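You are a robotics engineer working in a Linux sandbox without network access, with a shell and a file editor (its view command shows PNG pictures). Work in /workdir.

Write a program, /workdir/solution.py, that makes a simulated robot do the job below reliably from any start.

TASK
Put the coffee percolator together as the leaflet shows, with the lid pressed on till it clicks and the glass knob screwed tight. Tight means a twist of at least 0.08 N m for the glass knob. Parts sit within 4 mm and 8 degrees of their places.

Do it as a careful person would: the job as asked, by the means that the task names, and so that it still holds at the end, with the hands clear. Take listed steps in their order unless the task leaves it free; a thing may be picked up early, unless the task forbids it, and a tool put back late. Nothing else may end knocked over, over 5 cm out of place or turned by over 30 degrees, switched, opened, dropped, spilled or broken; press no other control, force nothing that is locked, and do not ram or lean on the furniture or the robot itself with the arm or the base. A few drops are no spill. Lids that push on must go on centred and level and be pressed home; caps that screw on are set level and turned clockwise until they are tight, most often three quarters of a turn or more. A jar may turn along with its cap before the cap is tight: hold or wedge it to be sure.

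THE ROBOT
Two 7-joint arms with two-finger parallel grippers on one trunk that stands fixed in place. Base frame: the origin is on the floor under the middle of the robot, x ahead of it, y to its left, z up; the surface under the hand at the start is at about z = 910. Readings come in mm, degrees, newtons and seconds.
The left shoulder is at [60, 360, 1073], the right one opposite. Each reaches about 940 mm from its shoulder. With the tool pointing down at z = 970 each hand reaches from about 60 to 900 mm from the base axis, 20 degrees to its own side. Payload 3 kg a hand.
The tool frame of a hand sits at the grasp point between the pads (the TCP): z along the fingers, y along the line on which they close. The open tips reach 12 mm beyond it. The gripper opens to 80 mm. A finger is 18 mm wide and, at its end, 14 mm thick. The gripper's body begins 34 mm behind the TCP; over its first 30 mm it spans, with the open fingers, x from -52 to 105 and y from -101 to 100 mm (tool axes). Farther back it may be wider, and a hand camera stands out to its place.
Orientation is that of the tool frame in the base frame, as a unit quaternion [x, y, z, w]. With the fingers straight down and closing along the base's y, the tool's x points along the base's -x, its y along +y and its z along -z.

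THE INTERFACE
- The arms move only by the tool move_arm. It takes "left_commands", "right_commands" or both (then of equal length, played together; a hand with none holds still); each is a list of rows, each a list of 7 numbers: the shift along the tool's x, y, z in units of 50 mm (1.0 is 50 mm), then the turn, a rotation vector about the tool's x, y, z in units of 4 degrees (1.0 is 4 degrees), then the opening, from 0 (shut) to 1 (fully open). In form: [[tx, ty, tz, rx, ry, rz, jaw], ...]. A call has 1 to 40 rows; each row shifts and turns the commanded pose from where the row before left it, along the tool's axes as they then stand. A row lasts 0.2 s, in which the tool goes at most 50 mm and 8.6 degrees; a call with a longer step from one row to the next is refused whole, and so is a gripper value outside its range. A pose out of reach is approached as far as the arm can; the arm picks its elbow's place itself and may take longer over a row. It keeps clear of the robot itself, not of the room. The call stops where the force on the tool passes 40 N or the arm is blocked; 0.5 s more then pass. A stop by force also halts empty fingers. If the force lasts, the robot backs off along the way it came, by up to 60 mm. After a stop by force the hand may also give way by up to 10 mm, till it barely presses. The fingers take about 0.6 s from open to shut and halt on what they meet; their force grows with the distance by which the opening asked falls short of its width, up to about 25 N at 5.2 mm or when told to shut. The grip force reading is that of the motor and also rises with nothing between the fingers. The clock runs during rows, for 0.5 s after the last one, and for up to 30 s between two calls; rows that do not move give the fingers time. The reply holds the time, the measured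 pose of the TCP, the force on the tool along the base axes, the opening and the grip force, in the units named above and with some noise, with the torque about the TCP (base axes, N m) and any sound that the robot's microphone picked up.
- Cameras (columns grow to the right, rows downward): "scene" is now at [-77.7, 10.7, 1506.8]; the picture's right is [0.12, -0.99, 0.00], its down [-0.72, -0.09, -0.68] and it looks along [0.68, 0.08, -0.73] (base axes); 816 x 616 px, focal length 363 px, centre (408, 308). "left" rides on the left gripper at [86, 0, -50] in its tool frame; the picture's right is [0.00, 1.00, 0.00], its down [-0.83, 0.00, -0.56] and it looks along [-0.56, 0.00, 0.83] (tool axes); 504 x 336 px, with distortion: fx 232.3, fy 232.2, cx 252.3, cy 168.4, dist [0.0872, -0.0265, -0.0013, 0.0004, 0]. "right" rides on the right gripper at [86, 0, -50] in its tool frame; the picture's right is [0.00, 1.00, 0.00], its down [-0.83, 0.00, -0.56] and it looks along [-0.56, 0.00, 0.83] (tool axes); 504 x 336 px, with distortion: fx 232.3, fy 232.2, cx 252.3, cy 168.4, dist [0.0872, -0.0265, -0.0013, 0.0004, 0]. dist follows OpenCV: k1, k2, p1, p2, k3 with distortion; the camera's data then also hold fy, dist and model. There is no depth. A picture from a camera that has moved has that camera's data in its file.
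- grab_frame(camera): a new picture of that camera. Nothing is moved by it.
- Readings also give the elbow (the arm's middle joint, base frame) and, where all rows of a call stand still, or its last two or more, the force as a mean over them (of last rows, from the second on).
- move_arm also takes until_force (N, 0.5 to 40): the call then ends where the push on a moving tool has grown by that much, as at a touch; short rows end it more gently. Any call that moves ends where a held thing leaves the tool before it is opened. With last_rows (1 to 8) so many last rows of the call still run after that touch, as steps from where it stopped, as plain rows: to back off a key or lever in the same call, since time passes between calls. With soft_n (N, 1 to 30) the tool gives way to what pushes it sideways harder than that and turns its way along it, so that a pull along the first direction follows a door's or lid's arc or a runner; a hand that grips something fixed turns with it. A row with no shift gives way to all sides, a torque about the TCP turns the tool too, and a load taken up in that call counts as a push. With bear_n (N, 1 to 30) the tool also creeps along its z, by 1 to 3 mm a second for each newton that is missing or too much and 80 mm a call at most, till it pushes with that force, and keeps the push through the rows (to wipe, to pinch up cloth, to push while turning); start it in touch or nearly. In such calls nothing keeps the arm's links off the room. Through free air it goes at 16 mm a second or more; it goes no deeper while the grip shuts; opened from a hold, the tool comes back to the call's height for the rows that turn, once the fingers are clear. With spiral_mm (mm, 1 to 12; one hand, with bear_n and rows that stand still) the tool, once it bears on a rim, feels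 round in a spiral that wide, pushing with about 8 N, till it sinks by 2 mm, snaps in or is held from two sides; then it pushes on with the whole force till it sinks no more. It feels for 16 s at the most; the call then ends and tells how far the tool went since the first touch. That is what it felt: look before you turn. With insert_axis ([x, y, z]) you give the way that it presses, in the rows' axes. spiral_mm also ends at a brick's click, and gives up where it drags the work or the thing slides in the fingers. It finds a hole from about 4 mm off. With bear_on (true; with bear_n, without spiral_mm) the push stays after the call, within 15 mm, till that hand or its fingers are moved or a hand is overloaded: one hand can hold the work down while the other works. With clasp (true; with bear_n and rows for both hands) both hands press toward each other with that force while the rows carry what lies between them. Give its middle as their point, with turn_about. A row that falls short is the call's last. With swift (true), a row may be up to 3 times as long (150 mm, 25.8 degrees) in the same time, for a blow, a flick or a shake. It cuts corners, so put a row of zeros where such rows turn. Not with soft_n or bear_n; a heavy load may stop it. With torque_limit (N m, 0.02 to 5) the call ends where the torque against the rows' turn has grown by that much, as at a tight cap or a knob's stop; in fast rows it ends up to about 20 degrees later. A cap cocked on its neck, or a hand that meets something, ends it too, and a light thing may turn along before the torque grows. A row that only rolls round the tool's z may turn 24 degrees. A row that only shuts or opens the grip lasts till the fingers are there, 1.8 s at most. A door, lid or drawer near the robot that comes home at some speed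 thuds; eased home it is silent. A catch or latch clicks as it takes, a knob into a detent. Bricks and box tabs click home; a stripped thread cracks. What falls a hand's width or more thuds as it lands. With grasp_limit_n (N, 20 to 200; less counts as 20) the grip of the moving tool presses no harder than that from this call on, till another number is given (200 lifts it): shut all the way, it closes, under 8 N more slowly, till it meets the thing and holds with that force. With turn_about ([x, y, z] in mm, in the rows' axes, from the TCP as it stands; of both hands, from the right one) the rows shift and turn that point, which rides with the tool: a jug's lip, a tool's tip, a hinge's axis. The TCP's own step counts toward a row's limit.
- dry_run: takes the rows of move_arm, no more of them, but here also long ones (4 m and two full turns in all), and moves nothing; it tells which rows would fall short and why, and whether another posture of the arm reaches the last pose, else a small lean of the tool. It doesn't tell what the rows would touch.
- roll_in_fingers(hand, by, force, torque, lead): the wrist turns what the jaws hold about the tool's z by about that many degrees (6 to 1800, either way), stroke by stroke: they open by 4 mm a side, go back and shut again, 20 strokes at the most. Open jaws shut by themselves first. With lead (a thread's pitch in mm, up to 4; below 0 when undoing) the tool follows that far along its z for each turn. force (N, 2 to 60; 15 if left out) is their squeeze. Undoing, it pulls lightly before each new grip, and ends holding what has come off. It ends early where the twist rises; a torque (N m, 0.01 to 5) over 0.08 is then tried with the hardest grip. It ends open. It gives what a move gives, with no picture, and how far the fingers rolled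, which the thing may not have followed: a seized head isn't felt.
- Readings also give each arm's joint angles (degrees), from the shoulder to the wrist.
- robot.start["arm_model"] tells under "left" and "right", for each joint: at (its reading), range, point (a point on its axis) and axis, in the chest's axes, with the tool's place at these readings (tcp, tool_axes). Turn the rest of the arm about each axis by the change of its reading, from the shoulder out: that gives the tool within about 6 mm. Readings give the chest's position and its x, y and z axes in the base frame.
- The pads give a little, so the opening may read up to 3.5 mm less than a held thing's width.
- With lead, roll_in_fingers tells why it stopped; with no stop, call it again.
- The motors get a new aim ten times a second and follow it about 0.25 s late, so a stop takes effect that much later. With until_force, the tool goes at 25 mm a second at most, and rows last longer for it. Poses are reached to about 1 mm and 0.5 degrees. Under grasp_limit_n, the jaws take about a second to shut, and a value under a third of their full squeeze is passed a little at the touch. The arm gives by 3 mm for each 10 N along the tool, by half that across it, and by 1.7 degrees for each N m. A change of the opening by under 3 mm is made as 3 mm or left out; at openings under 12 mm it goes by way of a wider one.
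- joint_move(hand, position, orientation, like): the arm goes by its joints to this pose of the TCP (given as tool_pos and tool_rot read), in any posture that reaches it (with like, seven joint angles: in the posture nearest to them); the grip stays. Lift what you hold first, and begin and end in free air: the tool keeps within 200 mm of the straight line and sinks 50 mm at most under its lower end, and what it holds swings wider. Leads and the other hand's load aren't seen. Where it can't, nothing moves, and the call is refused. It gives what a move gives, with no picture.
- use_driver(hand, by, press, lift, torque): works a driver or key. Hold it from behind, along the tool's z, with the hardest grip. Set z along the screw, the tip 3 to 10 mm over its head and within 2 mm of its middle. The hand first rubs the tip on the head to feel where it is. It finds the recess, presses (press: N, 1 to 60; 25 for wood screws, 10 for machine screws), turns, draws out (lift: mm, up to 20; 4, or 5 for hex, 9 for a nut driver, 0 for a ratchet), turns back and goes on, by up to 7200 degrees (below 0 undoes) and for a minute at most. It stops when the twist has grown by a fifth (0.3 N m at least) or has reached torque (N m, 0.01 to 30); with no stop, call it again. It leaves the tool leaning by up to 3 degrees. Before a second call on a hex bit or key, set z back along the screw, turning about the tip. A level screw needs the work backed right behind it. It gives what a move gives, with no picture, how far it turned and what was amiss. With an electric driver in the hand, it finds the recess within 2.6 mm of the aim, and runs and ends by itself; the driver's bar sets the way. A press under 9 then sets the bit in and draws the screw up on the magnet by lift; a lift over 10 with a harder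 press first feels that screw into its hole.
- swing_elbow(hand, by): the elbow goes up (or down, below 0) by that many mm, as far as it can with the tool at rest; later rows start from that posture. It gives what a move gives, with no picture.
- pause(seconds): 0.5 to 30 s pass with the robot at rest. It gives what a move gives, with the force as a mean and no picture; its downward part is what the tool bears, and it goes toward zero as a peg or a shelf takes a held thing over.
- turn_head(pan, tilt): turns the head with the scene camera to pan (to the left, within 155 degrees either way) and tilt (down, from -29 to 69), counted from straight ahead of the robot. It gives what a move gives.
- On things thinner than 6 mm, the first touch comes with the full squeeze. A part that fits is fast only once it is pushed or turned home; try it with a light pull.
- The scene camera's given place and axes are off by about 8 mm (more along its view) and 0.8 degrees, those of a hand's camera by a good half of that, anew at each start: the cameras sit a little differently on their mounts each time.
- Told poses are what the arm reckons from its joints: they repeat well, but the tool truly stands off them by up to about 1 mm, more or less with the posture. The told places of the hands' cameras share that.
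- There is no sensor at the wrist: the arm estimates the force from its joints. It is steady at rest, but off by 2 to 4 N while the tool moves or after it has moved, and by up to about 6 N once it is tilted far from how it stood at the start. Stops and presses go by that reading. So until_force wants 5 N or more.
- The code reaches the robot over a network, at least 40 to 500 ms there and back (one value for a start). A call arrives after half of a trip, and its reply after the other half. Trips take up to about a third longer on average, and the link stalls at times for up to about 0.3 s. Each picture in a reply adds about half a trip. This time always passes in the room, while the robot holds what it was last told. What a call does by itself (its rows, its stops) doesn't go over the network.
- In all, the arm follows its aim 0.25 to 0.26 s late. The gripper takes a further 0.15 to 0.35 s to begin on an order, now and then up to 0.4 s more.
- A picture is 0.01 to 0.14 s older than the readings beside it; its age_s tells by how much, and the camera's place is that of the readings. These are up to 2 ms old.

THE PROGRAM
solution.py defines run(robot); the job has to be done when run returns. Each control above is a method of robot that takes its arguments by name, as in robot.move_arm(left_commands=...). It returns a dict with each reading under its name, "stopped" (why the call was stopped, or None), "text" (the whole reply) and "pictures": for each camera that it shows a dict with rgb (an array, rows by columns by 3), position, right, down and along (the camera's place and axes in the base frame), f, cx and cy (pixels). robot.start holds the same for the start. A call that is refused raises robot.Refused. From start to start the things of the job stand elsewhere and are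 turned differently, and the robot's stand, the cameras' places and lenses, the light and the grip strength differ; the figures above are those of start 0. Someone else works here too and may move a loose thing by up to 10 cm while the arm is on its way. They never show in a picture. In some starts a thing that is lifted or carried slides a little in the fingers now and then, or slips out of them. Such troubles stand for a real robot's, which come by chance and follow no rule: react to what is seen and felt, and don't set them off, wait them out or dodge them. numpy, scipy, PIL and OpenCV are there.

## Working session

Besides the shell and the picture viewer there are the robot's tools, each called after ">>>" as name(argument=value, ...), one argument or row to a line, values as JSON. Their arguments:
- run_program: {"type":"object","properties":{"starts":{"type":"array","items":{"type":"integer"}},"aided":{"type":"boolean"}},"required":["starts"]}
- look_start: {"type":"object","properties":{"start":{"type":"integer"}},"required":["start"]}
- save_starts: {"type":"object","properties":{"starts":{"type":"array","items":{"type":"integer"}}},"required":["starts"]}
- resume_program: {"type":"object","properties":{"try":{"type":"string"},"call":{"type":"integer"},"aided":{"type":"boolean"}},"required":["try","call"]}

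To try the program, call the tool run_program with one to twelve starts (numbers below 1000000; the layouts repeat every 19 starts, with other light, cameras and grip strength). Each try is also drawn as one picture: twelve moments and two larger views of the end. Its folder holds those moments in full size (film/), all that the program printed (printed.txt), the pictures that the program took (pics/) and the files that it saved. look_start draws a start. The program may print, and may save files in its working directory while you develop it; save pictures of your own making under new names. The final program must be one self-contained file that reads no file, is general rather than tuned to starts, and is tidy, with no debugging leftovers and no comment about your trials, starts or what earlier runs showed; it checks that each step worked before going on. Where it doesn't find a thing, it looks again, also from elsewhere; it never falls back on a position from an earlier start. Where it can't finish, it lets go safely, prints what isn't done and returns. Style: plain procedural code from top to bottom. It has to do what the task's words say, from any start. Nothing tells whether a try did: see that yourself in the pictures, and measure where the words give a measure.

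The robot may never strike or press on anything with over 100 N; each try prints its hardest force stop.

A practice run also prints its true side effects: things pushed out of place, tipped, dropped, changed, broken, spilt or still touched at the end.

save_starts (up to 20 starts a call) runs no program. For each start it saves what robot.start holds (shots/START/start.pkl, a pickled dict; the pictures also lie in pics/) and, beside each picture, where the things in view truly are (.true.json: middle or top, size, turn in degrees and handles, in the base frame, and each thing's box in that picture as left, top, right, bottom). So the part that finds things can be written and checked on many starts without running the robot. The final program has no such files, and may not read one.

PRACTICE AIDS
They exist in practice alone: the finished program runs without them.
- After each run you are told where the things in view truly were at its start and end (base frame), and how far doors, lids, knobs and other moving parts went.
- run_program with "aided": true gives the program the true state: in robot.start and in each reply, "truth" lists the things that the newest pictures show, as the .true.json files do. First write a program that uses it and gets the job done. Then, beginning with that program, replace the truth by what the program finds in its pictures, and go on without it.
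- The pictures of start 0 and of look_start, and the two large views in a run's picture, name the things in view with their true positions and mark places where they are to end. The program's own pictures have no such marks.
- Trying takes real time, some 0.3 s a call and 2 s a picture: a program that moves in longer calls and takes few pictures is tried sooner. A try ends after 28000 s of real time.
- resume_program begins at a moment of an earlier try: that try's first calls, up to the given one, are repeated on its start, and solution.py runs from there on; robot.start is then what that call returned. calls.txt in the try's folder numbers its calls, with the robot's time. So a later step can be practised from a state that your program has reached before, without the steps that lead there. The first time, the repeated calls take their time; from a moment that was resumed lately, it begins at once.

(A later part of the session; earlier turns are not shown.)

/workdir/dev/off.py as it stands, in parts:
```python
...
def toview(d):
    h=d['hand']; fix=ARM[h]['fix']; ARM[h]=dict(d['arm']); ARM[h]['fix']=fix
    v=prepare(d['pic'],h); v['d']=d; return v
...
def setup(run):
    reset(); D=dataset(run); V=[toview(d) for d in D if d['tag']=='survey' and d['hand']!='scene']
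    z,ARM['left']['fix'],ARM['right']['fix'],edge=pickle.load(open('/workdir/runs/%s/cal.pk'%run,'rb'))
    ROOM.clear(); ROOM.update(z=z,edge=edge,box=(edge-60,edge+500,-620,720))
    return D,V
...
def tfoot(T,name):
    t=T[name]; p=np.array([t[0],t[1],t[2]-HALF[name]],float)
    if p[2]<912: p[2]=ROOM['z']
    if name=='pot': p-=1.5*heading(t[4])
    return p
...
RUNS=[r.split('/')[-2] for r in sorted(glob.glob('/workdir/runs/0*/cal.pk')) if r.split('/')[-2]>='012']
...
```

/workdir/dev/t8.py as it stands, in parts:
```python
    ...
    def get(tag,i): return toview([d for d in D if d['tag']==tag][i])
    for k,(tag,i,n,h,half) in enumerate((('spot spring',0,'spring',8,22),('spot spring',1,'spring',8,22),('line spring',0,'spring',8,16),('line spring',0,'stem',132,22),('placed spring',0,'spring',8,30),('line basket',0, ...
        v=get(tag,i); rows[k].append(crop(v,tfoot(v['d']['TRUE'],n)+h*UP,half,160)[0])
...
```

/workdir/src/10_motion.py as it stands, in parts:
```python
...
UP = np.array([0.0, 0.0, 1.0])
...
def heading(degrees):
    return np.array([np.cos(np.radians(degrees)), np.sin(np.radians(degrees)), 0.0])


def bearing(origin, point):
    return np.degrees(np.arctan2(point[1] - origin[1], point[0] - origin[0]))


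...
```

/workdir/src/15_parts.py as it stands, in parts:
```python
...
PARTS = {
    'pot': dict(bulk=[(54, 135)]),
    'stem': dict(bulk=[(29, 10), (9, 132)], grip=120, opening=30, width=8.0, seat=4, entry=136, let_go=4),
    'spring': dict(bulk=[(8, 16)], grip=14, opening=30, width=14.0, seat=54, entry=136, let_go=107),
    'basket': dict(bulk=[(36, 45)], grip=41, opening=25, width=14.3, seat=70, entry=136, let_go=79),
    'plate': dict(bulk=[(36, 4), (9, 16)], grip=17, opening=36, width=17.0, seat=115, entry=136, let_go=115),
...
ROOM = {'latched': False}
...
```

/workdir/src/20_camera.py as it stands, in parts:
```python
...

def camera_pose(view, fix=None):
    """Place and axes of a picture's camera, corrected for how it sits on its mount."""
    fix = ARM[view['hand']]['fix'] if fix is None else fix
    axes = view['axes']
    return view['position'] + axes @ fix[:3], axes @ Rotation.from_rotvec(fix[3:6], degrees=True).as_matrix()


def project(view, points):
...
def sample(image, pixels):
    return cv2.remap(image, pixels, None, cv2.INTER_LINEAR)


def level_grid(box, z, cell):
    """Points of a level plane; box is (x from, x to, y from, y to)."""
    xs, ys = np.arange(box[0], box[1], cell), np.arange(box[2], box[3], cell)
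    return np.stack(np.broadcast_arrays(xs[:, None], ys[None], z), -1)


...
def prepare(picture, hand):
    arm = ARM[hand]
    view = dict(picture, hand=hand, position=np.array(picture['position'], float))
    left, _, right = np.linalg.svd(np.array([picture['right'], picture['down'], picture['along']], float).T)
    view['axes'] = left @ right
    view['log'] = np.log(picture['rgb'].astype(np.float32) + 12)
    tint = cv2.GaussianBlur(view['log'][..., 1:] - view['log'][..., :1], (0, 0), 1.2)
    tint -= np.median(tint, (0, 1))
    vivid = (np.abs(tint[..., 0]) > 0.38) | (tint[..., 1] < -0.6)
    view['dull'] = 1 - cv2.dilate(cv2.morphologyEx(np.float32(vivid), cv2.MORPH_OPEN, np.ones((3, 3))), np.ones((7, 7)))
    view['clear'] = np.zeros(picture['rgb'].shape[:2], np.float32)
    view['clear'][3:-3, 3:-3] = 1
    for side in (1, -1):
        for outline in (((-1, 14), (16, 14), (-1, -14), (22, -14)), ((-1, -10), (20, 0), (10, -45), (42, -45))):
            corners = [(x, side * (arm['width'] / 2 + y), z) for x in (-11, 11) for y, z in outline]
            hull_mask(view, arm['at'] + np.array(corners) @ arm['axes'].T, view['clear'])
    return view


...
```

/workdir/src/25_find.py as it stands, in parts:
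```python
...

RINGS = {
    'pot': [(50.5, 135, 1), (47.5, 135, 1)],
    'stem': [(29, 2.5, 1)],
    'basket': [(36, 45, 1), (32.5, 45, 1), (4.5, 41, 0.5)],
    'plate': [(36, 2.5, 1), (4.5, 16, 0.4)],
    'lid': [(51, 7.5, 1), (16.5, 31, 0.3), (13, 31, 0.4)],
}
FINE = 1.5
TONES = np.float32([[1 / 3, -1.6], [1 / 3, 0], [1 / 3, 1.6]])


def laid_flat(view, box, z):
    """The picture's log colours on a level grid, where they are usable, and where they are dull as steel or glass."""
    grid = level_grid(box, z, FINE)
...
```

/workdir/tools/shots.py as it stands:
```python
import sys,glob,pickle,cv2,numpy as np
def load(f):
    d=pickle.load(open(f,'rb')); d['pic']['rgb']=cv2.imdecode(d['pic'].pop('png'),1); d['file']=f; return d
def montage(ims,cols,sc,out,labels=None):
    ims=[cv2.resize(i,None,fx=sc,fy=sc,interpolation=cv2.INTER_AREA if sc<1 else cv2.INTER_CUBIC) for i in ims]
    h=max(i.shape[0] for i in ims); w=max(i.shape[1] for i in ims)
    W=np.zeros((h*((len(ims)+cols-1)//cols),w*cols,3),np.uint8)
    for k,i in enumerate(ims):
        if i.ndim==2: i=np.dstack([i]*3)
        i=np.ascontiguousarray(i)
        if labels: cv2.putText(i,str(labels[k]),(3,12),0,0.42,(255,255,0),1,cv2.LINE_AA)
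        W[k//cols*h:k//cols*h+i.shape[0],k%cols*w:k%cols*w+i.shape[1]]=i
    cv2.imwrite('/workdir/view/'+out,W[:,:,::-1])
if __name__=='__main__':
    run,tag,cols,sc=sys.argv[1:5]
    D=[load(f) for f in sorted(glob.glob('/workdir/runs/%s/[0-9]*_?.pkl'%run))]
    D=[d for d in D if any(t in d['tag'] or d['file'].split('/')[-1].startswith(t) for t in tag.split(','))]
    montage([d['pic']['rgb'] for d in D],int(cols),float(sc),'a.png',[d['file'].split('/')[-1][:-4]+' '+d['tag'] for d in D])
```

View /workdir/view/a.png

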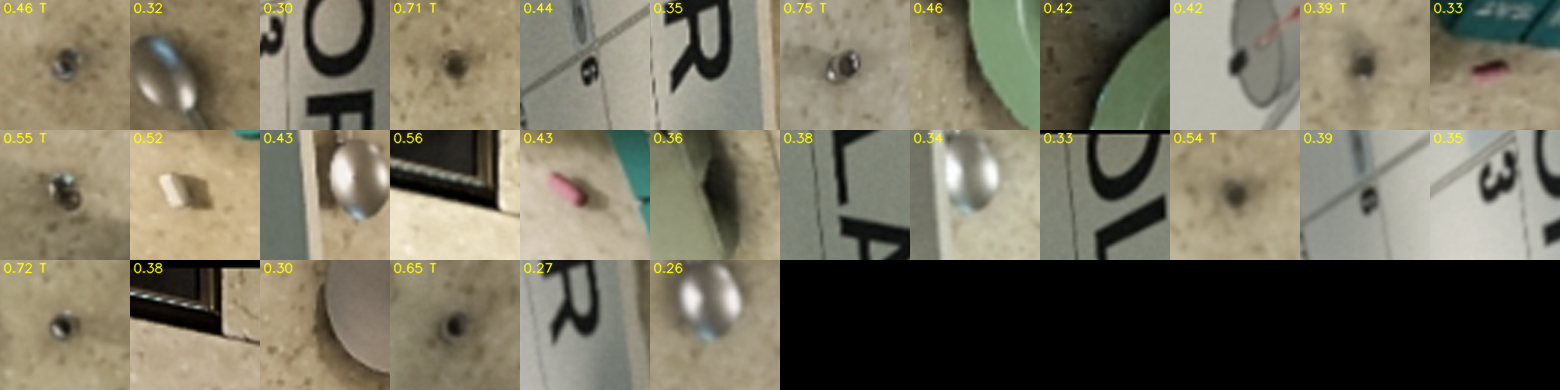

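```bash
cd /workdir && python - <<'E'
p='/workdir/src/20_camera.py'; s=open(p).read()
s=s.replace("""    tint = cv2.GaussianBlur(view['log']""","""    tones = cv2.GaussianBlur(view['log'] @ TONES, (0, 0), 0.7)
    view['slopes'] = np.dstack(np.gradient(tones, axis=(1, 0)))
    tint = cv2.GaussianBlur(view['log']""")
s=s.replace("def camera_pose","TONES = np.float32([[1 / 3, -1.6], [1 / 3, 0], [1 / 3, 1.6]])\n\n\ndef camera_pose")
open(p,'w').write(s)
p='/workdir/src/25_find.py'; s=open(p).read()
s=s.replace("TONES = np.float32([[1 / 3, -1.6], [1 / 3, 0], [1 / 3, 1.6]])\n","")
open(p,'w').write(s)
E
cd dev && cat > t11.py <<'E'
from off import *
spec={'pot':('line stem,line spring,spot pot,placed stem,placed spring,placed basket',(40,58),(125,145)),'stem':('spot stem',(22,36),(-4,14)),'basket':('spot basket',(0,40),(25,52)),'plate':('spot plate',(0,40),(-4,22)),'lid':('spot lid,line knob',(8,56),(-2,36)),'knob':('spot knob',(0,22),(-2,36))}
acc={n:0 for n in spec}; cnt={n:0 for n in spec}
for run in RUNS:
    D,V=setup(run)
    for n,(tags,rr,hh) in spec.items():
        for d in D:
            if d['tag'] not in tags.split(','): continue
            v=toview(d); c=tfoot(d['TRUE'],n)
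            if c[2]>912:
                if n!='lid': continue
                c[2]=ROOM['z']+129
            R=np.arange(*rr,0.25)+.01; H=np.arange(*hh,0.25); eye=camera_pose(v)[0]; b=np.radians(bearing(c,eye))
            a=b+np.radians(np.arange(0,360,6)); u=np.c_[np.cos(a),np.sin(a),0*a]; t=np.c_[-np.sin(a),np.cos(a),0*a]
            P=c+H[:,None,None,None]*UP+R[None,:,None,None]*u
            px=project(v,P); tt=project(v,P+t)-px; tt/=np.linalg.norm(tt,axis=-1,keepdims=True)+1e-9
            s=sample(v['slopes'],px.reshape(-1,60,2)).reshape(px.shape[:3]+(2,2))
            al=np.linalg.norm((s*tt[...,None]).sum(-2),axis=-1); ac=np.linalg.norm((s*(tt[...,::-1]*[1,-1])[...,None]).sum(-2),axis=-1)
            f=ac/(ac+.08)-al/(al+.08); near=np.cos(a-b)>0
            acc[n]=acc[n]+np.stack([f[...,near].mean(-1),f[...,~near].mean(-1)]); cnt[n]+=1
ims=[];lab=[]
for n,(tags,rr,hh) in spec.items():
    for k in (0,1):
        A=acc[n][k]/cnt[n]; pk=np.argwhere((A==cv2.dilate(A,np.ones((9,7))))&(A>0.4*A.max()))
        print(n,'near' if k==0 else 'far',sorted([(round(A[i,j],2),rr[0]+j*.25,hh[0]+i*.25) for i,j in pk],reverse=True)[:7].__str__().replace('np.float32','').replace('np.float64','').replace('(','').replace(')','').replace(', ',' '))
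        ims.append(cv2.applyColorMap(np.uint8(np.clip(A[::-1]/acc[n].max()*cnt[n]*255,0,255)),cv2.COLORMAP_VIRIDIS)[...,::-1]); lab.append('%s r%s h%s'%(n,rr,hh))
montage(ims,4,2,'a.png',lab)
E
python t11.py
```

```text
pot near [0.45 46.0 134.25]
pot far [0.49 45.5 135.5]
stem near [0.37 29.0 7.5 0.24 33.25 9.5 0.24 33.0 8.25]
stem far [0.29 29.0 5.25]
basket near [0.38 32.5 43.25 0.36 6.25 43.0 0.36 5.25 42.0 0.35 8.0 43.75 0.35 4.0 41.5 0.29 36.0 45.0]
basket far [0.49 32.0 45.25 0.37 7.75 42.25 0.35 4.5 42.0]
plate near [0.44 4.75 16.5 0.38 36.0 1.75 0.28 8.75 17.0 0.22 9.0 2.25]
plate far [0.47 4.5 16.5 0.38 35.75 3.5 0.23 8.25 17.5]
lid near [0.4 12.25 29.5 0.38 50.75 10.0 0.26 17.75 20.75 0.23 19.0 16.25 0.22 17.25 13.5 0.2 14.5 8.75]
lid far [0.41 50.25 10.75 0.4 11.75 30.5 0.38 12.0 16.75 0.3 16.25 32.0 0.3 14.25 33.0]
knob near [0.31 16.0 8.5]
knob far [0.3 13.75 26.25 0.19 16.75 9.25]
```

View /workdir/view/a.png

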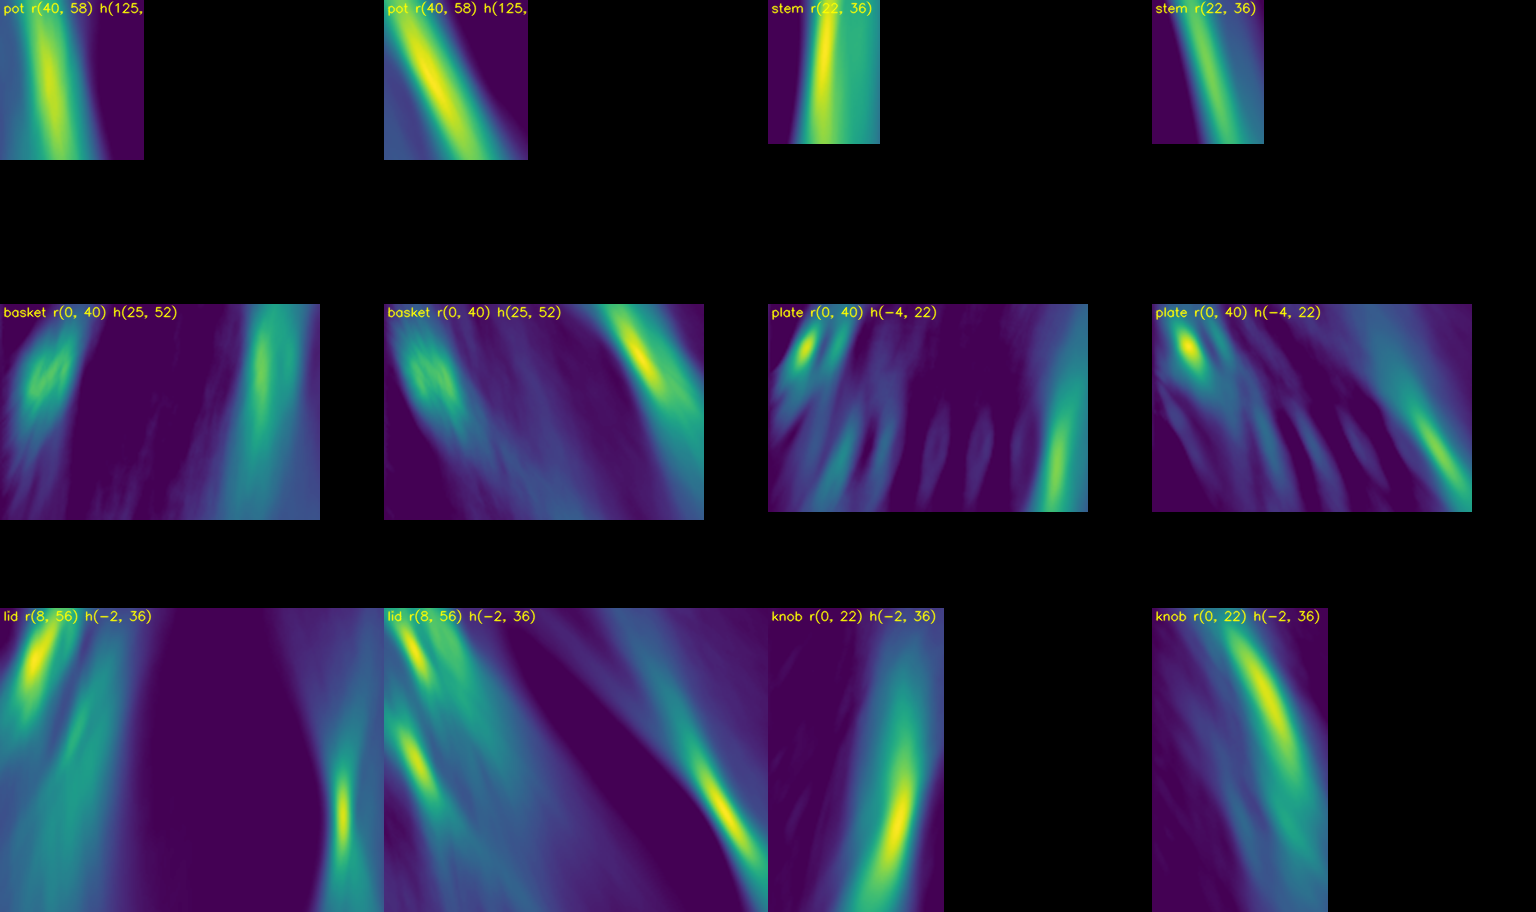

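```bash
cd /workdir && python - <<'E'
p='/workdir/src/25_find.py'; s=open(p).read()
a=s.index("RINGS = {"); b=s.index("FINE =")
s=s[:a]+'''RINGS = {
    'pot': [(46.2, 135, 1), (50, 135, 0.6)],
    'stem': [(29, 5.5, 1)],
    'basket': [(32.2, 45, 1), (36, 45, 0.7), (4.4, 42, 0.4), (7.7, 42, 0.3)],
    'plate': [(35.9, 2.8, 1), (4.6, 16.3, 0.5)],
    'lid': [(50.5, 10.3, 1), (12, 30.5, 0.5), (16.3, 31, 0.2)],
    'tip': [(3, 136, 1)],
}
HULLS = {
    'knob': [(11.5, 0), (16.2, 8.5), (16.2, 21.5), (13.7, 26.3), (6, 30.5)],
    'spring': [(7, 0.7), (7, 15.3)],
}
'''+s[b:]
s+='''

def outline(view, name, foot, axes=np.eye(3)):
    """Points on a part's edges, from its foot, with their normals in the picture and their weights."""
    turns = np.array([heading(angle) for angle in np.arange(0, 360, 7.5)])
    if name in RINGS:
        loops = [((radius * turns + height * UP) @ axes.T, weight) for radius, height, weight in RINGS[name]]
    else:
        points = np.vstack([radius * turns + height * UP for radius, height in HULLS[name]]) @ axes.T
        points = points[cv2.convexHull(project(view, foot + points), returnPoints=False)[np.r_[:0, 0:None]].ravel()]
        loops = [(points, 1)]
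    return loops
'''
s=s[:s.index("def outline")]+'''def outline(view, name, foot, axes=np.eye(3)):
    """Points on a part's edges, counted from its foot, with their normals in the picture and their weights."""
    turns = np.array([heading(angle) for angle in np.arange(0, 360, 7.5)])
    if name in RINGS:
        loops = np.array([radius * turns + height * UP for radius, height, _ in RINGS[name]]) @ axes.T
        weights = [weight for _, _, weight in RINGS[name]]
    else:
        points = np.vstack([radius * turns + height * UP for radius, height in HULLS[name]]) @ axes.T
        pixels = project(view, foot + points)
        hull = cv2.convexHull(pixels, returnPoints=False).ravel()
        hull = np.r_[hull, hull[0]]
        way = np.r_[0, np.cumsum(np.linalg.norm(np.diff(pixels[hull], axis=0), axis=1))]
        steps = np.linspace(0, way[-1], len(turns), endpoint=False)
        loops, weights = np.array([np.interp(steps, way, points[hull, k]) for k in range(3)]).T[None], [1]
    pixels = project(view, foot + loops)
    normals = (np.roll(pixels, 1, 1) - np.roll(pixels, -1, 1))[..., ::-1] * [1, -1]
    normals /= np.linalg.norm(normals, axis=-1, keepdims=True) + 1e-6
    return loops.reshape(-1, 3), normals.reshape(-1, 2), np.repeat(weights, len(turns)) / sum(weights) / len(turns)


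def edge_match(view, feet, points, normals, weights):
    """How well the picture's edges follow an outline set at each of these places."""
    pixels = project(view, feet[:, None] + points)
    slopes = sample(view['slopes'], pixels).reshape(pixels.shape + (2,))
    across = np.linalg.norm(np.einsum('knit,ni->knt', slopes, normals), axis=-1)
    along = np.linalg.norm(np.einsum('knit,ni->knt', slopes, normals[:, ::-1] * [1, -1]), axis=-1)
    seen = sample(view['clear'], pixels) * weights
    return ((across / (across + 0.12) - along / (along + 0.12)) * seen).sum(1) / np.maximum(seen.sum(1), 0.7)


def refine(view, name, foot, reach=4.0):
    """The place near this one where the part fits the picture best, and how well it fits."""
    for span, step in ((reach, 0.5), (0.5, 0.125)):
        feet = foot + level_grid((-span, span + 0.01) * 2, 0, step).reshape(-1, 3)
        match = edge_match(view, feet, *outline(view, name, foot))
        foot = feet[match.argmax()]
    return foot, match.max()
'''
open(p,'w').write(s)
E
cd dev && cat > t12.py <<'E'
from off import *
res={}
rng=np.random.default_rng(0)
for run in RUNS:
    D,V=setup(run)
    for d in D:
        w=d['tag'].split()
        if w[0] not in('spot','line','placed') or d['hand']=='scene': continue
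        jobs=[]
        if w[0]=='spot': jobs=[w[1]] if not(w[1]=='knob' and d['TRUE']['knob'][2]>1000) else ['lid']
        elif w[1]=='knob' or d['tag']=='placed lid': jobs=['lid']
        else: jobs=['pot']+(['tip'] if d['tag'] in('line spring','line basket','line plate','placed stem','placed spring','placed basket') else [])+([w[1]] if d['tag'] in('placed basket','placed plate') else [])
        v=toview(d)
        for n in jobs:
            c=tfoot(d['TRUE'],'stem' if n=='tip' else n); key=n
            if n=='tip': c[2]=ROOM['z']
            elif c[2]>912: c[2]=ROOM['z']+PARTS[n]['seat']; key+=' in'
            elif w[0]=='spot': key+=' hi' if d['arm']['at'][2]-c[2]-PARTS[n].get('grip',135)>100 else ' lo'
            p,q=refine(v,n,c+np.r_[rng.uniform(-2,2,2),0],6 if n=='tip' else 4)
            e=p-c; h=heading(d['arm']['yaw']); res.setdefault(key,[]).append((e@h,e@np.cross(UP,h),q))
            if np.linalg.norm(e)>2: print(run,d['file'][-9:],d['tag'],n,e,round(q,2))
for k in sorted(res):
    r=np.array(res[k]); print('%-10s n%3d bias'%(k,len(r)),np.median(r[:,:2],0),'sd',r[:,:2].std(0),'q',np.percentile(r[:,2],[0,10,50,100]))
E
python t12.py
```

```text
012_start3 055_l.pkl placed stem tip [ 2.05 -0.51  0.  ] 0.59
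012_start3 067_l.pkl line spring pot [2.92 0.83 0.  ] 0.41
012_start3 067_l.pkl line spring tip [ 1.95 -0.58  0.  ] 0.57
012_start3 075_l.pkl placed spring tip [ 2.24 -0.75  0.  ] 0.58
012_start3 089_l.pkl line basket pot [2.74 0.55 0.  ] 0.4
012_start3 089_l.pkl line basket tip [ 1.99 -0.77  0.  ] 0.52
012_start3 097_l.pkl placed basket tip [ 1.92 -0.61  0.  ] 0.48
012_start3 097_l.pkl placed basket basket [ 2.1  -0.26  0.  ] 0.48
012_start3 110_r.pkl line plate pot [-1.21  1.66  0.  ] 0.44
012_start3 118_r.pkl placed plate pot [-1.56  1.56  0.  ] 0.49
012_start3 130_r.pkl line lid pot [-1.37  1.61  0.  ] 0.35
012_start8 086_l.pkl placed spring pot [-1.58 -1.55  0.  ] 0.41
012_start8 142_l.pkl placed plate pot [-1.46 -1.41  0.  ] 0.41
013_start1 046_l.pkl line stem pot [-2.31  0.61  0.  ] 0.39
013_start1 075_l.pkl placed spring pot [-2.17  0.45  0.  ] 0.43
013_start1 095_l.pkl placed basket pot [-2.05  0.49  0.  ] 0.46
013_start14 130_r.pkl placed plate pot [ 2.2  -0.21  0.  ] 0.39
013_start16 046_r.pkl line stem pot [ 2.49 -1.47  0.  ] 0.47
013_start2 055_l.pkl placed stem pot [-1.62 -1.19  0.  ] 0.39
013_start2 055_l.pkl placed stem tip [-1.78 -1.28  0.  ] 0.52
013_start2 067_l.pkl line spring tip [-1.73 -1.33  0.  ] 0.55
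013_start2 075_l.pkl placed spring tip [-1.47 -1.47  0.  ] 0.59
013_start2 087_l.pkl line basket tip [-1.63 -1.92  0.  ] 0.36
013_start2 151_l.pkl placed lid lid [-1.32 -1.63  0.  ] 0.38
013_start2 170_l.pkl line knob lid [-1.59 -1.85  0.  ] 0.42
013_start2 178_l.pkl placed knob lid [-1.72 -1.35  0.  ] 0.29
013_start8 067_l.pkl placed stem pot [-0.42 -2.41  0.  ] 0.39
013_start8 079_l.pkl line spring pot [ 0.18 -2.05  0.  ] 0.45
013_start8 087_l.pkl placed spring pot [-0.67 -2.38  0.  ] 0.38
013_start8 099_l.pkl line basket pot [ 0.4 -2.2  0. ] 0.42
013_start8 107_l.pkl placed basket pot [-1.64 -1.44  0.  ] 0.38
014_start14 187_r.pkl spot knob knob [ 2.07 -0.59  0.  ] 0.29
014_start15 096_l.pkl line spring pot [2.14 0.29 0.  ] 0.45
014_start15 118_l.pkl line basket pot [2.04 0.32 0.  ] 0.42
014_start15 174_l.pkl line lid pot [1.65 1.36 0.  ] 0.31
014_start16 046_r.pkl line stem pot [ 2.41 -1.37  0.  ] 0.46
014_start20 046_l.pkl line stem pot [-2.99  1.11  0.  ] 0.38
014_start20 055_l.pkl placed stem pot [-2.71  0.76  0.  ] 0.43
014_start20 075_l.pkl placed spring pot [-2.56 -0.21  0.  ] 0.4
014_start20 095_l.pkl placed basket pot [-2.78  0.93  0.  ] 0.43
014_start23 067_l.pkl placed stem tip [ 0.53 -2.49  0.  ] 0.54
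014_start23 079_l.pkl line spring tip [ 0.66 -2.38  0.  ] 0.55
014_start23 087_l.pkl placed spring tip [ 0.53 -1.99  0.  ] 0.6
014_start23 099_l.pkl line basket pot [ 1.81 -1.49  0.  ] 0.43
014_start23 099_l.pkl line basket tip [ 0.55 -2.18  0.  ] 0.52
014_start23 107_l.pkl placed basket tip [ 0.57 -1.94  0.  ] 0.52
014_start23 107_l.pkl placed basket basket [ 0.82 -1.86  0.  ] 0.5
014_start23 120_l.pkl line plate tip [ 0.76 -2.09  0.  ] 0.29
014_start23 128_l.pkl placed plate plate [ 0.78 -2.54  0.  ] 0.55
014_start23 153_l.pkl spot lid lid [ 1.18 -1.77  0.  ] 0.41
014_start23 183_l.pkl spot knob lid [ 0.98 -1.87  0.  ] 0.27
014_start25 037_l.pkl spot stem stem [-2.53 -1.81  0.  ] 0.2
014_start25 039_l.pkl spot stem stem [-2.52 -1.16  0.  ] 0.29
014_start25 047_l.pkl line stem pot [-2.13 -0.9   0.  ] 0.43
014_start25 056_l.pkl placed stem pot [-2.   -1.22  0.  ] 0.41
014_start25 056_l.pkl placed stem tip [-2.82 -1.43  0.  ] 0.46
014_start25 060_l.pkl spot spring spring [-1.99 -1.46  0.  ] 0.27
014_start25 070_l.pkl line spring tip [-2.61 -1.26  0.  ] 0.49
014_start25 078_l.pkl placed spring pot [-2.09 -1.17  0.  ] 0.41
014_start25 078_l.pkl placed spring tip [-2.59 -2.24  0.  ] 0.57
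014_start25 081_l.pkl spot basket basket [-0.65 -2.16  0.  ] 0.42
014_start25 083_l.pkl spot basket basket [-0.31 -2.24  0.  ] 0.42
014_start25 090_l.pkl line basket tip [-2.83 -2.3   0.  ] 0.48
014_start25 098_l.pkl placed basket pot [-2.08 -1.17  0.  ] 0.41
014_start25 098_l.pkl placed basket tip [-2.57 -2.01  0.  ] 0.38
014_start25 098_l.pkl placed basket basket [-1.75 -1.99  0.  ] 0.47
basket hi  n 11 bias [ 0.32 -0.47] sd [1.05 0.69] q [0.4  0.41 0.45 0.5 ]
basket in  n 11 bias [0.35 0.61] sd [1.23 0.79] q [0.46 0.46 0.49 0.52]
basket lo  n 11 bias [ 0.09 -0.45] sd [1.16 0.68] q [0.4  0.42 0.49 0.56]
knob hi    n 11 bias [-0.71  0.24] sd [0.83 0.82] q [0.26 0.27 0.29 0.38]
knob lo    n 11 bias [0.24 0.14] sd [0.73 0.67] q [0.25 0.25 0.26 0.31]
lid hi     n 15 bias [-0.37  0.15] sd [0.42 0.68] q [0.37 0.38 0.41 0.48]
lid in     n 55 bias [-0.16  0.29] sd [0.89 0.64] q [0.23 0.26 0.38 0.45]
lid lo     n 14 bias [-0.42  0.05] sd [0.48 0.59] q [0.38 0.39 0.44 0.49]
plate hi   n 12 bias [-0.12  0.03] sd [0.69 0.6 ] q [0.35 0.39 0.41 0.46]
plate in   n 11 bias [-0.18  0.15] sd [0.72 0.87] q [0.45 0.49 0.54 0.55]
plate lo   n 12 bias [0.26 0.24] sd [0.55 0.57] q [0.31 0.34 0.44 0.47]
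pot        n106 bias [0.17 0.21] sd [1.36 0.94] q [0.31 0.36 0.43 0.49]
pot hi     n  8 bias [ 0.21 -0.33] sd [1.06 0.48] q [0.45 0.45 0.47 0.5 ]
pot lo     n  4 bias [0.06 0.02] sd [1.09 0.63] q [0.43 0.43 0.45 0.48]
spring hi  n 22 bias [ 0.43 -0.03] sd [0.81 0.79] q [0.22 0.25 0.27 0.32]
spring lo  n 22 bias [ 0.25 -0.17] sd [0.65 0.58] q [0.23 0.24 0.27 0.37]
stem hi    n 17 bias [0.08 0.15] sd [1.05 0.9 ] q [0.2  0.28 0.33 0.38]
stem lo    n 17 bias [0.25 0.43] sd [0.87 0.83] q [0.29 0.3  0.37 0.4 ]
tip        n 70 bias [0.18 0.68] sd [1.19 0.8 ] q [0.27 0.35 0.51 0.65]
```

```bash
cd /workdir && ls -la . src dev tools runs && cat build_aided.sh build_exp.sh && cat src/10_motion.py src/15_parts.py
```

```text
.:
total 72
drwxr-xr-x 10 agent agent  4096 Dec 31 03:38 .
drwxr-xr-x 22 root  root   4096 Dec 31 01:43 ..
-rw-r--r--  1 agent agent   219 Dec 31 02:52 build_aided.sh
-rw-r--r--  1 agent agent   110 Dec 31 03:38 build_exp.sh
drwxr-xr-x  2 agent agent  4096 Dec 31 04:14 dev
drwxr-xr-x  2 agent agent  4096 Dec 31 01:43 pics
drwxr-xr-x 32 agent agent  4096 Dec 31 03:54 runs
drwxr-xr-x 21 agent agent  4096 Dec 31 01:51 shots
-rw-r--r--  1 agent agent 22302 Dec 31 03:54 solution.py
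drwxr-xr-x  2 agent agent  4096 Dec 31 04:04 src
drwxr-xr-x  3 agent agent  4096 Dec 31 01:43 start0
drwxr-xr-x  2 agent agent  4096 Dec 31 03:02 tools
drwxr-xr-x  2 agent agent  4096 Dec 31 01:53 view

dev:
total 132
drwxr-xr-x  2 agent agent 4096 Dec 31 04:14 .
drwxr-xr-x 10 agent agent 4096 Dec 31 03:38 ..
-rw-r--r--  1 agent agent 4455 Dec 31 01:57 cam.py
-rw-r--r--  1 agent agent 2095 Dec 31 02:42 devlib.py
-rw-r--r--  1 agent agent  540 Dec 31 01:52 e1.py
-rw-r--r--  1 agent agent 1441 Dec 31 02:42 e10.py
-rw-r--r--  1 agent agent 1785 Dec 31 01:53 e2.py
-rw-r--r--  1 agent agent 1853 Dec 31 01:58 e3.py
-rw-r--r--  1 agent agent 3378 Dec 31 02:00 e4.py
-rw-r--r--  1 agent agent 1358 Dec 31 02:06 e5.py
-rw-r--r--  1 agent agent 1268 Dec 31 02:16 e6.py
-rw-r--r--  1 agent agent  833 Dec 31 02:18 e7.py
-rw-r--r--  1 agent agent 1030 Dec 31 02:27 e8.py
-rw-r--r--  1 agent agent 2137 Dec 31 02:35 e9.py
-rw-r--r--  1 agent agent  614 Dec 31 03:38 explib.py
-rw-r--r--  1 agent agent 1833 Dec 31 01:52 lib0.py
-rw-r--r--  1 agent agent 2558 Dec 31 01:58 lib1.py
-rw-r--r--  1 agent agent 1673 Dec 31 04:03 off.py
-rw-r--r--  1 agent agent 1353 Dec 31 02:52 stubs.py
-rw-r--r--  1 agent agent  275 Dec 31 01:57 t1.py
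-rw-r--r--  1 agent agent 1124 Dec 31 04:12 t10.py
-rw-r--r--  1 agent agent 2017 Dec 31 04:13 t11.py
-rw-r--r--  1 agent agent 1365 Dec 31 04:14 t12.py
-rw-r--r--  1 agent agent 2005 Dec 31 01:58 t2.py
-rw-r--r--  1 agent agent  749 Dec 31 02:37 t3.py
-rw-r--r--  1 agent agent  588 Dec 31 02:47 t4.py
-rw-r--r--  1 agent agent 2057 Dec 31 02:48 t5.py
-rw-r--r--  1 agent agent 1067 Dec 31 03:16 t6.py
-rw-r--r--  1 agent agent  620 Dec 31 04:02 t7.py
-rw-r--r--  1 agent agent  682 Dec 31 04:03 t8.py
-rw-r--r--  1 agent agent  791 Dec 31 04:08 t9.py
-rw-r--r--  1 agent agent  908 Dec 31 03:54 x1.py

runs:
total 128
drwxr-xr-x 32 agent agent 4096 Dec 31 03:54 .
drwxr-xr-x 10 agent agent 4096 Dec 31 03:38 ..
drwxr-xr-x  4 agent agent 4096 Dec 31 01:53 002_start0
drwxr-xr-x  4 agent agent 4096 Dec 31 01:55 003_start0
drwxr-xr-x  4 agent agent 4096 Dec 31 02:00 004_start0
drwxr-xr-x  4 agent agent 4096 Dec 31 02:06 005_start0
drwxr-xr-x  4 agent agent 4096 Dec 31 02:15 006_start0
drwxr-xr-x  4 agent agent 4096 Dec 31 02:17 007_start0
drwxr-xr-x  4 agent agent 4096 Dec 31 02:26 008_start0
drwxr-xr-x  4 agent agent 4096 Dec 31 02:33 009_start0
drwxr-xr-x  4 agent agent 4096 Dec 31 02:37 010_start0
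drwxr-xr-x  4 agent agent 4096 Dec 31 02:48 011_start12
drwxr-xr-x  4 agent agent 4096 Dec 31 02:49 011_start15
drwxr-xr-x  4 agent agent 4096 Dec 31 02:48 011_start4
drwxr-xr-x  4 agent agent 4096 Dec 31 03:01 012_start3
drwxr-xr-x  4 agent agent 4096 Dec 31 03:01 012_start8
drwxr-xr-x  4 agent agent 4096 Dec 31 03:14 013_start1
drwxr-xr-x  4 agent agent 4096 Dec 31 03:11 013_start14
drwxr-xr-x  4 agent agent 4096 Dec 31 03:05 013_start15
drwxr-xr-x  4 agent agent 4096 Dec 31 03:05 013_start16
drwxr-xr-x  4 agent agent 4096 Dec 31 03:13 013_start2
drwxr-xr-x  4 agent agent 4096 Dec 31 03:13 013_start8
drwxr-xr-x  4 agent agent 4096 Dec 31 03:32 014_start14
drwxr-xr-x  4 agent agent 4096 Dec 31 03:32 014_start15
drwxr-xr-x  4 agent agent 4096 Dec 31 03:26 014_start16
drwxr-xr-x  4 agent agent 4096 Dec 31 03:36 014_start20
drwxr-xr-x  4 agent agent 4096 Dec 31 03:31 014_start23
drwxr-xr-x  4 agent agent 4096 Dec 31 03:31 014_start25
drwxr-xr-x  4 agent agent 4096 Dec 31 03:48 015_start20
drwxr-xr-x  4 agent agent 4096 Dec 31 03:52 016_start20
drwxr-xr-x  4 agent agent 4096 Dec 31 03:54 017_start20
drwxr-xr-x  4 agent agent 4096 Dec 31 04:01 018_start20

src:
total 64
drwxr-xr-x  2 agent agent  4096 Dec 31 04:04 .
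drwxr-xr-x 10 agent agent  4096 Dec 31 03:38 ..
-rw-r--r--  1 agent agent  5089 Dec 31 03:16 10_motion.py
-rw-r--r--  1 agent agent   948 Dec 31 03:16 15_parts.py
-rw-r--r--  1 agent agent  6526 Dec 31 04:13 20_camera.py
-rw-r--r--  1 agent agent  5970 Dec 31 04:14 25_find.py
-rw-r--r--  1 agent agent  6622 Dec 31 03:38 30_room.py
-rw-r--r--  1 agent agent 18484 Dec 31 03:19 50_job.py

tools:
total 28
drwxr-xr-x  2 agent agent 4096 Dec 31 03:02 .
drwxr-xr-x 10 agent agent 4096 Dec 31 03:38 ..
-rw-r--r--  1 agent agent  524 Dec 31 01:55 mont.py
-rw-r--r--  1 agent agent 1137 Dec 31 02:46 shots.py
-rw-r--r--  1 agent agent  223 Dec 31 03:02 sum.sh
-rw-r--r--  1 agent agent  850 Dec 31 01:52 tab.py
-rw-r--r--  1 agent agent  686 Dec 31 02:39 tab2.py
cd /workdir; cat src/10*.py src/15*.py src/20*.py src/30*.py dev/devlib.py dev/stubs.py src/50*.py > solution.py; python -m pyflakes solution.py 2>/dev/null; python -c "import ast;ast.parse(open('solution.py').read())"
cd /workdir; cat src/10*.py src/15*.py src/20*.py src/30*.py dev/devlib.py dev/explib.py dev/$1 > solution.py
import re

import cv2
import numpy as np
from scipy.optimize import least_squares
from scipy.spatial.transform import Rotation

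COUNTER = 910.0
SIDE = {'left': 1, 'right': -1}
SHOULDER = {hand: np.array([60.0, 360.0 * side, 1073.0]) for hand, side in SIDE.items()}
CAMERA_IN_TOOL = np.array([86.0, 0.0, -50.0])
REACH = 697.0
UP = np.array([0.0, 0.0, 1.0])
ARM = {}


# ---------------------------------------------------------------- moving the arms

def tool_axes(yaw, tilt):
    """Fingers down, the camera looking toward yaw; tilt swings the fingers toward yaw."""
    return Rotation.from_euler('ZY', [yaw, -tilt], degrees=True).as_matrix() @ np.diag([-1.0, 1.0, -1.0])


def turn_between(first, second):
    return Rotation.from_matrix(first.T @ second).as_rotvec(degrees=True)


def heading(degrees):
    return np.array([np.cos(np.radians(degrees)), np.sin(np.radians(degrees)), 0.0])


def bearing(origin, point):
    return np.degrees(np.arctan2(point[1] - origin[1], point[0] - origin[0]))


def wrapped(degrees):
    return (degrees + 180) % 360 - 180


def take_readings(hand, reply, trust=1.0):
    """Note the readings and draw the reckoned commanded pose toward the measured one."""
    arm = ARM[hand]
    arm['at'] = np.array(reply[hand + '_tool_pos'], float)
    arm['axes'] = Rotation.from_quat(reply[hand + '_tool_rot']).as_matrix()
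    arm['width'] = reply[hand + '_grip_width']
    arm['twist'] = reply[hand + '_wrist_torque'][2]
    arm['text'] = reply['text']
    for sound in re.findall(r'snap|pop', ' '.join(re.findall(r'heard:.*', reply['text']))):
        ROOM['latched'] = sound == 'snap'
    slack = turn_between(arm['aim_axes'], arm['axes'])
    if np.linalg.norm(arm['at'] - arm['aim']) > 2.5 or np.linalg.norm(slack) > 2:
        trust = 1.0
    arm['aim'] = arm['aim'] + trust * (arm['at'] - arm['aim'])
    arm['aim_axes'] = arm['aim_axes'] @ Rotation.from_rotvec(trust * slack, degrees=True).as_matrix()
    middle = bearing(SHOULDER[hand], arm['at']) - 45 * SIDE[hand]
    arm['yaw'] = middle + wrapped(bearing((0, 0), arm['aim_axes'][:, 1]) - 90 - middle)
    arm['tilt'] = np.degrees(np.arcsin(-arm['aim_axes'][2, 0]))


def stretch(hand, poses):
    """How far the wrist's centre is from the shoulder at poses of (x, y, z, yaw, tilt)."""
    poses = np.asarray(poses, float)
    yaw, tilt = np.radians(poses[..., 3]), np.radians(poses[..., 4])
    along = np.stack([np.cos(yaw) * np.sin(tilt), np.sin(yaw) * np.sin(tilt), -np.cos(tilt)], -1)
    back = SHOULDER[hand] - (poses[..., :3] - 207 * along)
    axial = (back * along).sum(-1)
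    return np.hypot(axial, np.sqrt((back * back).sum(-1) - axial ** 2) - 88)


def within_reach(hand, poses):
    """The poses, drawn in toward the shoulder as far as the arm needs."""
    poses = np.array(poses, float)
    for _ in range(4):
        out = poses[..., :2] - SHOULDER[hand][:2]
        excess = np.maximum(stretch(hand, poses) - REACH - 5, 0)
        poses[..., :2] -= out * (excess / np.linalg.norm(out, axis=-1))[..., None]
    return poses


def pose_of(hand):
    return np.r_[ARM[hand]['aim'], ARM[hand]['yaw'], ARM[hand]['tilt']]


def raised(pose, by):
    return np.asarray(pose, float) + [0, 0, by, 0, 0]


def line_to(hand, start, goal, step):
    count = int(max(np.linalg.norm((goal - start)[:3]) / step, np.linalg.norm((goal - start)[3:]) / 6.5)) + 1
    return within_reach(hand, np.linspace(start, goal, count + 1)[1:])


def move(robot, hand, *goals, step=38.0, **options):
    """Go through the goal poses in straight lines; tells whether the hand got to the last."""
    arm = ARM[hand]
    corners = [pose_of(hand)] + [np.asarray(goal, float) for goal in goals]
    poses = np.concatenate([line_to(hand, a, b, step) for a, b in zip(corners, corners[1:])])
    for first in range(0, len(poses), 39):
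        rows = []
        for pose in poses[first:first + 39]:
            shift = (pose[:3] - arm['aim']) @ arm['aim_axes']
            shift /= max(1, np.linalg.norm(shift) / 49)
            turn = turn_between(arm['aim_axes'], tool_axes(*pose[3:]))
            turn /= max(1, np.linalg.norm(turn) / 8.5)
            rows.append([*(shift / 50), *(turn / 4), arm['jaw'] / 80])
            arm['aim'] = arm['aim'] + arm['aim_axes'] @ shift
            arm['aim_axes'] = arm['aim_axes'] @ Rotation.from_rotvec(turn, degrees=True).as_matrix()
        rows.append([0] * 6 + [arm['jaw'] / 80])
        reply = robot.move_arm(**{hand + '_commands': np.array(rows, float).tolist()}, **options)
        take_readings(hand, reply, 1.0 if reply['stopped'] else 0.25)
        if reply['stopped'] or np.linalg.norm(arm['at'] - pose[:3]) > 4:
            return False
    return True


def set_jaws(robot, hand, opening):
    ARM[hand]['jaw'] = opening
    reply = robot.move_arm(**{hand + '_commands': [[0.0] * 6 + [opening / 80]] * 3})
    take_readings(hand, reply, 0.0)
    return ARM[hand]['width']


def wake_arms(robot):
    for hand in SIDE:
        ARM[hand] = dict(aim=np.zeros(3), aim_axes=np.eye(3), jaw=80.0, holds=None, fix=np.zeros(6))
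        take_readings(hand, robot.start)


# ---------------------------------------------------------------- the percolator's parts (mm, heights from each foot)

PARTS = {
    'pot': dict(bulk=[(54, 135)]),
    'stem': dict(bulk=[(29, 10), (9, 132)], grip=120, opening=30, width=8.0, seat=4, entry=136, let_go=4),
    'spring': dict(bulk=[(8, 16)], grip=14, opening=30, width=14.0, seat=54, entry=136, let_go=107),
    'basket': dict(bulk=[(36, 45)], grip=41, opening=25, width=14.3, seat=70, entry=136, let_go=79),
    'plate': dict(bulk=[(36, 4), (9, 16)], grip=17, opening=36, width=17.0, seat=115, entry=136, let_go=115),
    'lid': dict(bulk=[(51, 10), (35, 15), (17, 31)], grip=31, opening=54, width=32.3, seat=129, entry=136, let_go=129),
    'knob': dict(bulk=[(17, 31)], grip=21, opening=54, width=32.8, seat=157, entry=161, let_go=157),
}
ORDER = ['stem', 'spring', 'basket', 'plate', 'lid', 'knob']
PLACE = {}
PARTS_IN = []
ROOM = {'latched': False}
CELL = 4.0
TALLEST = 270.0
```

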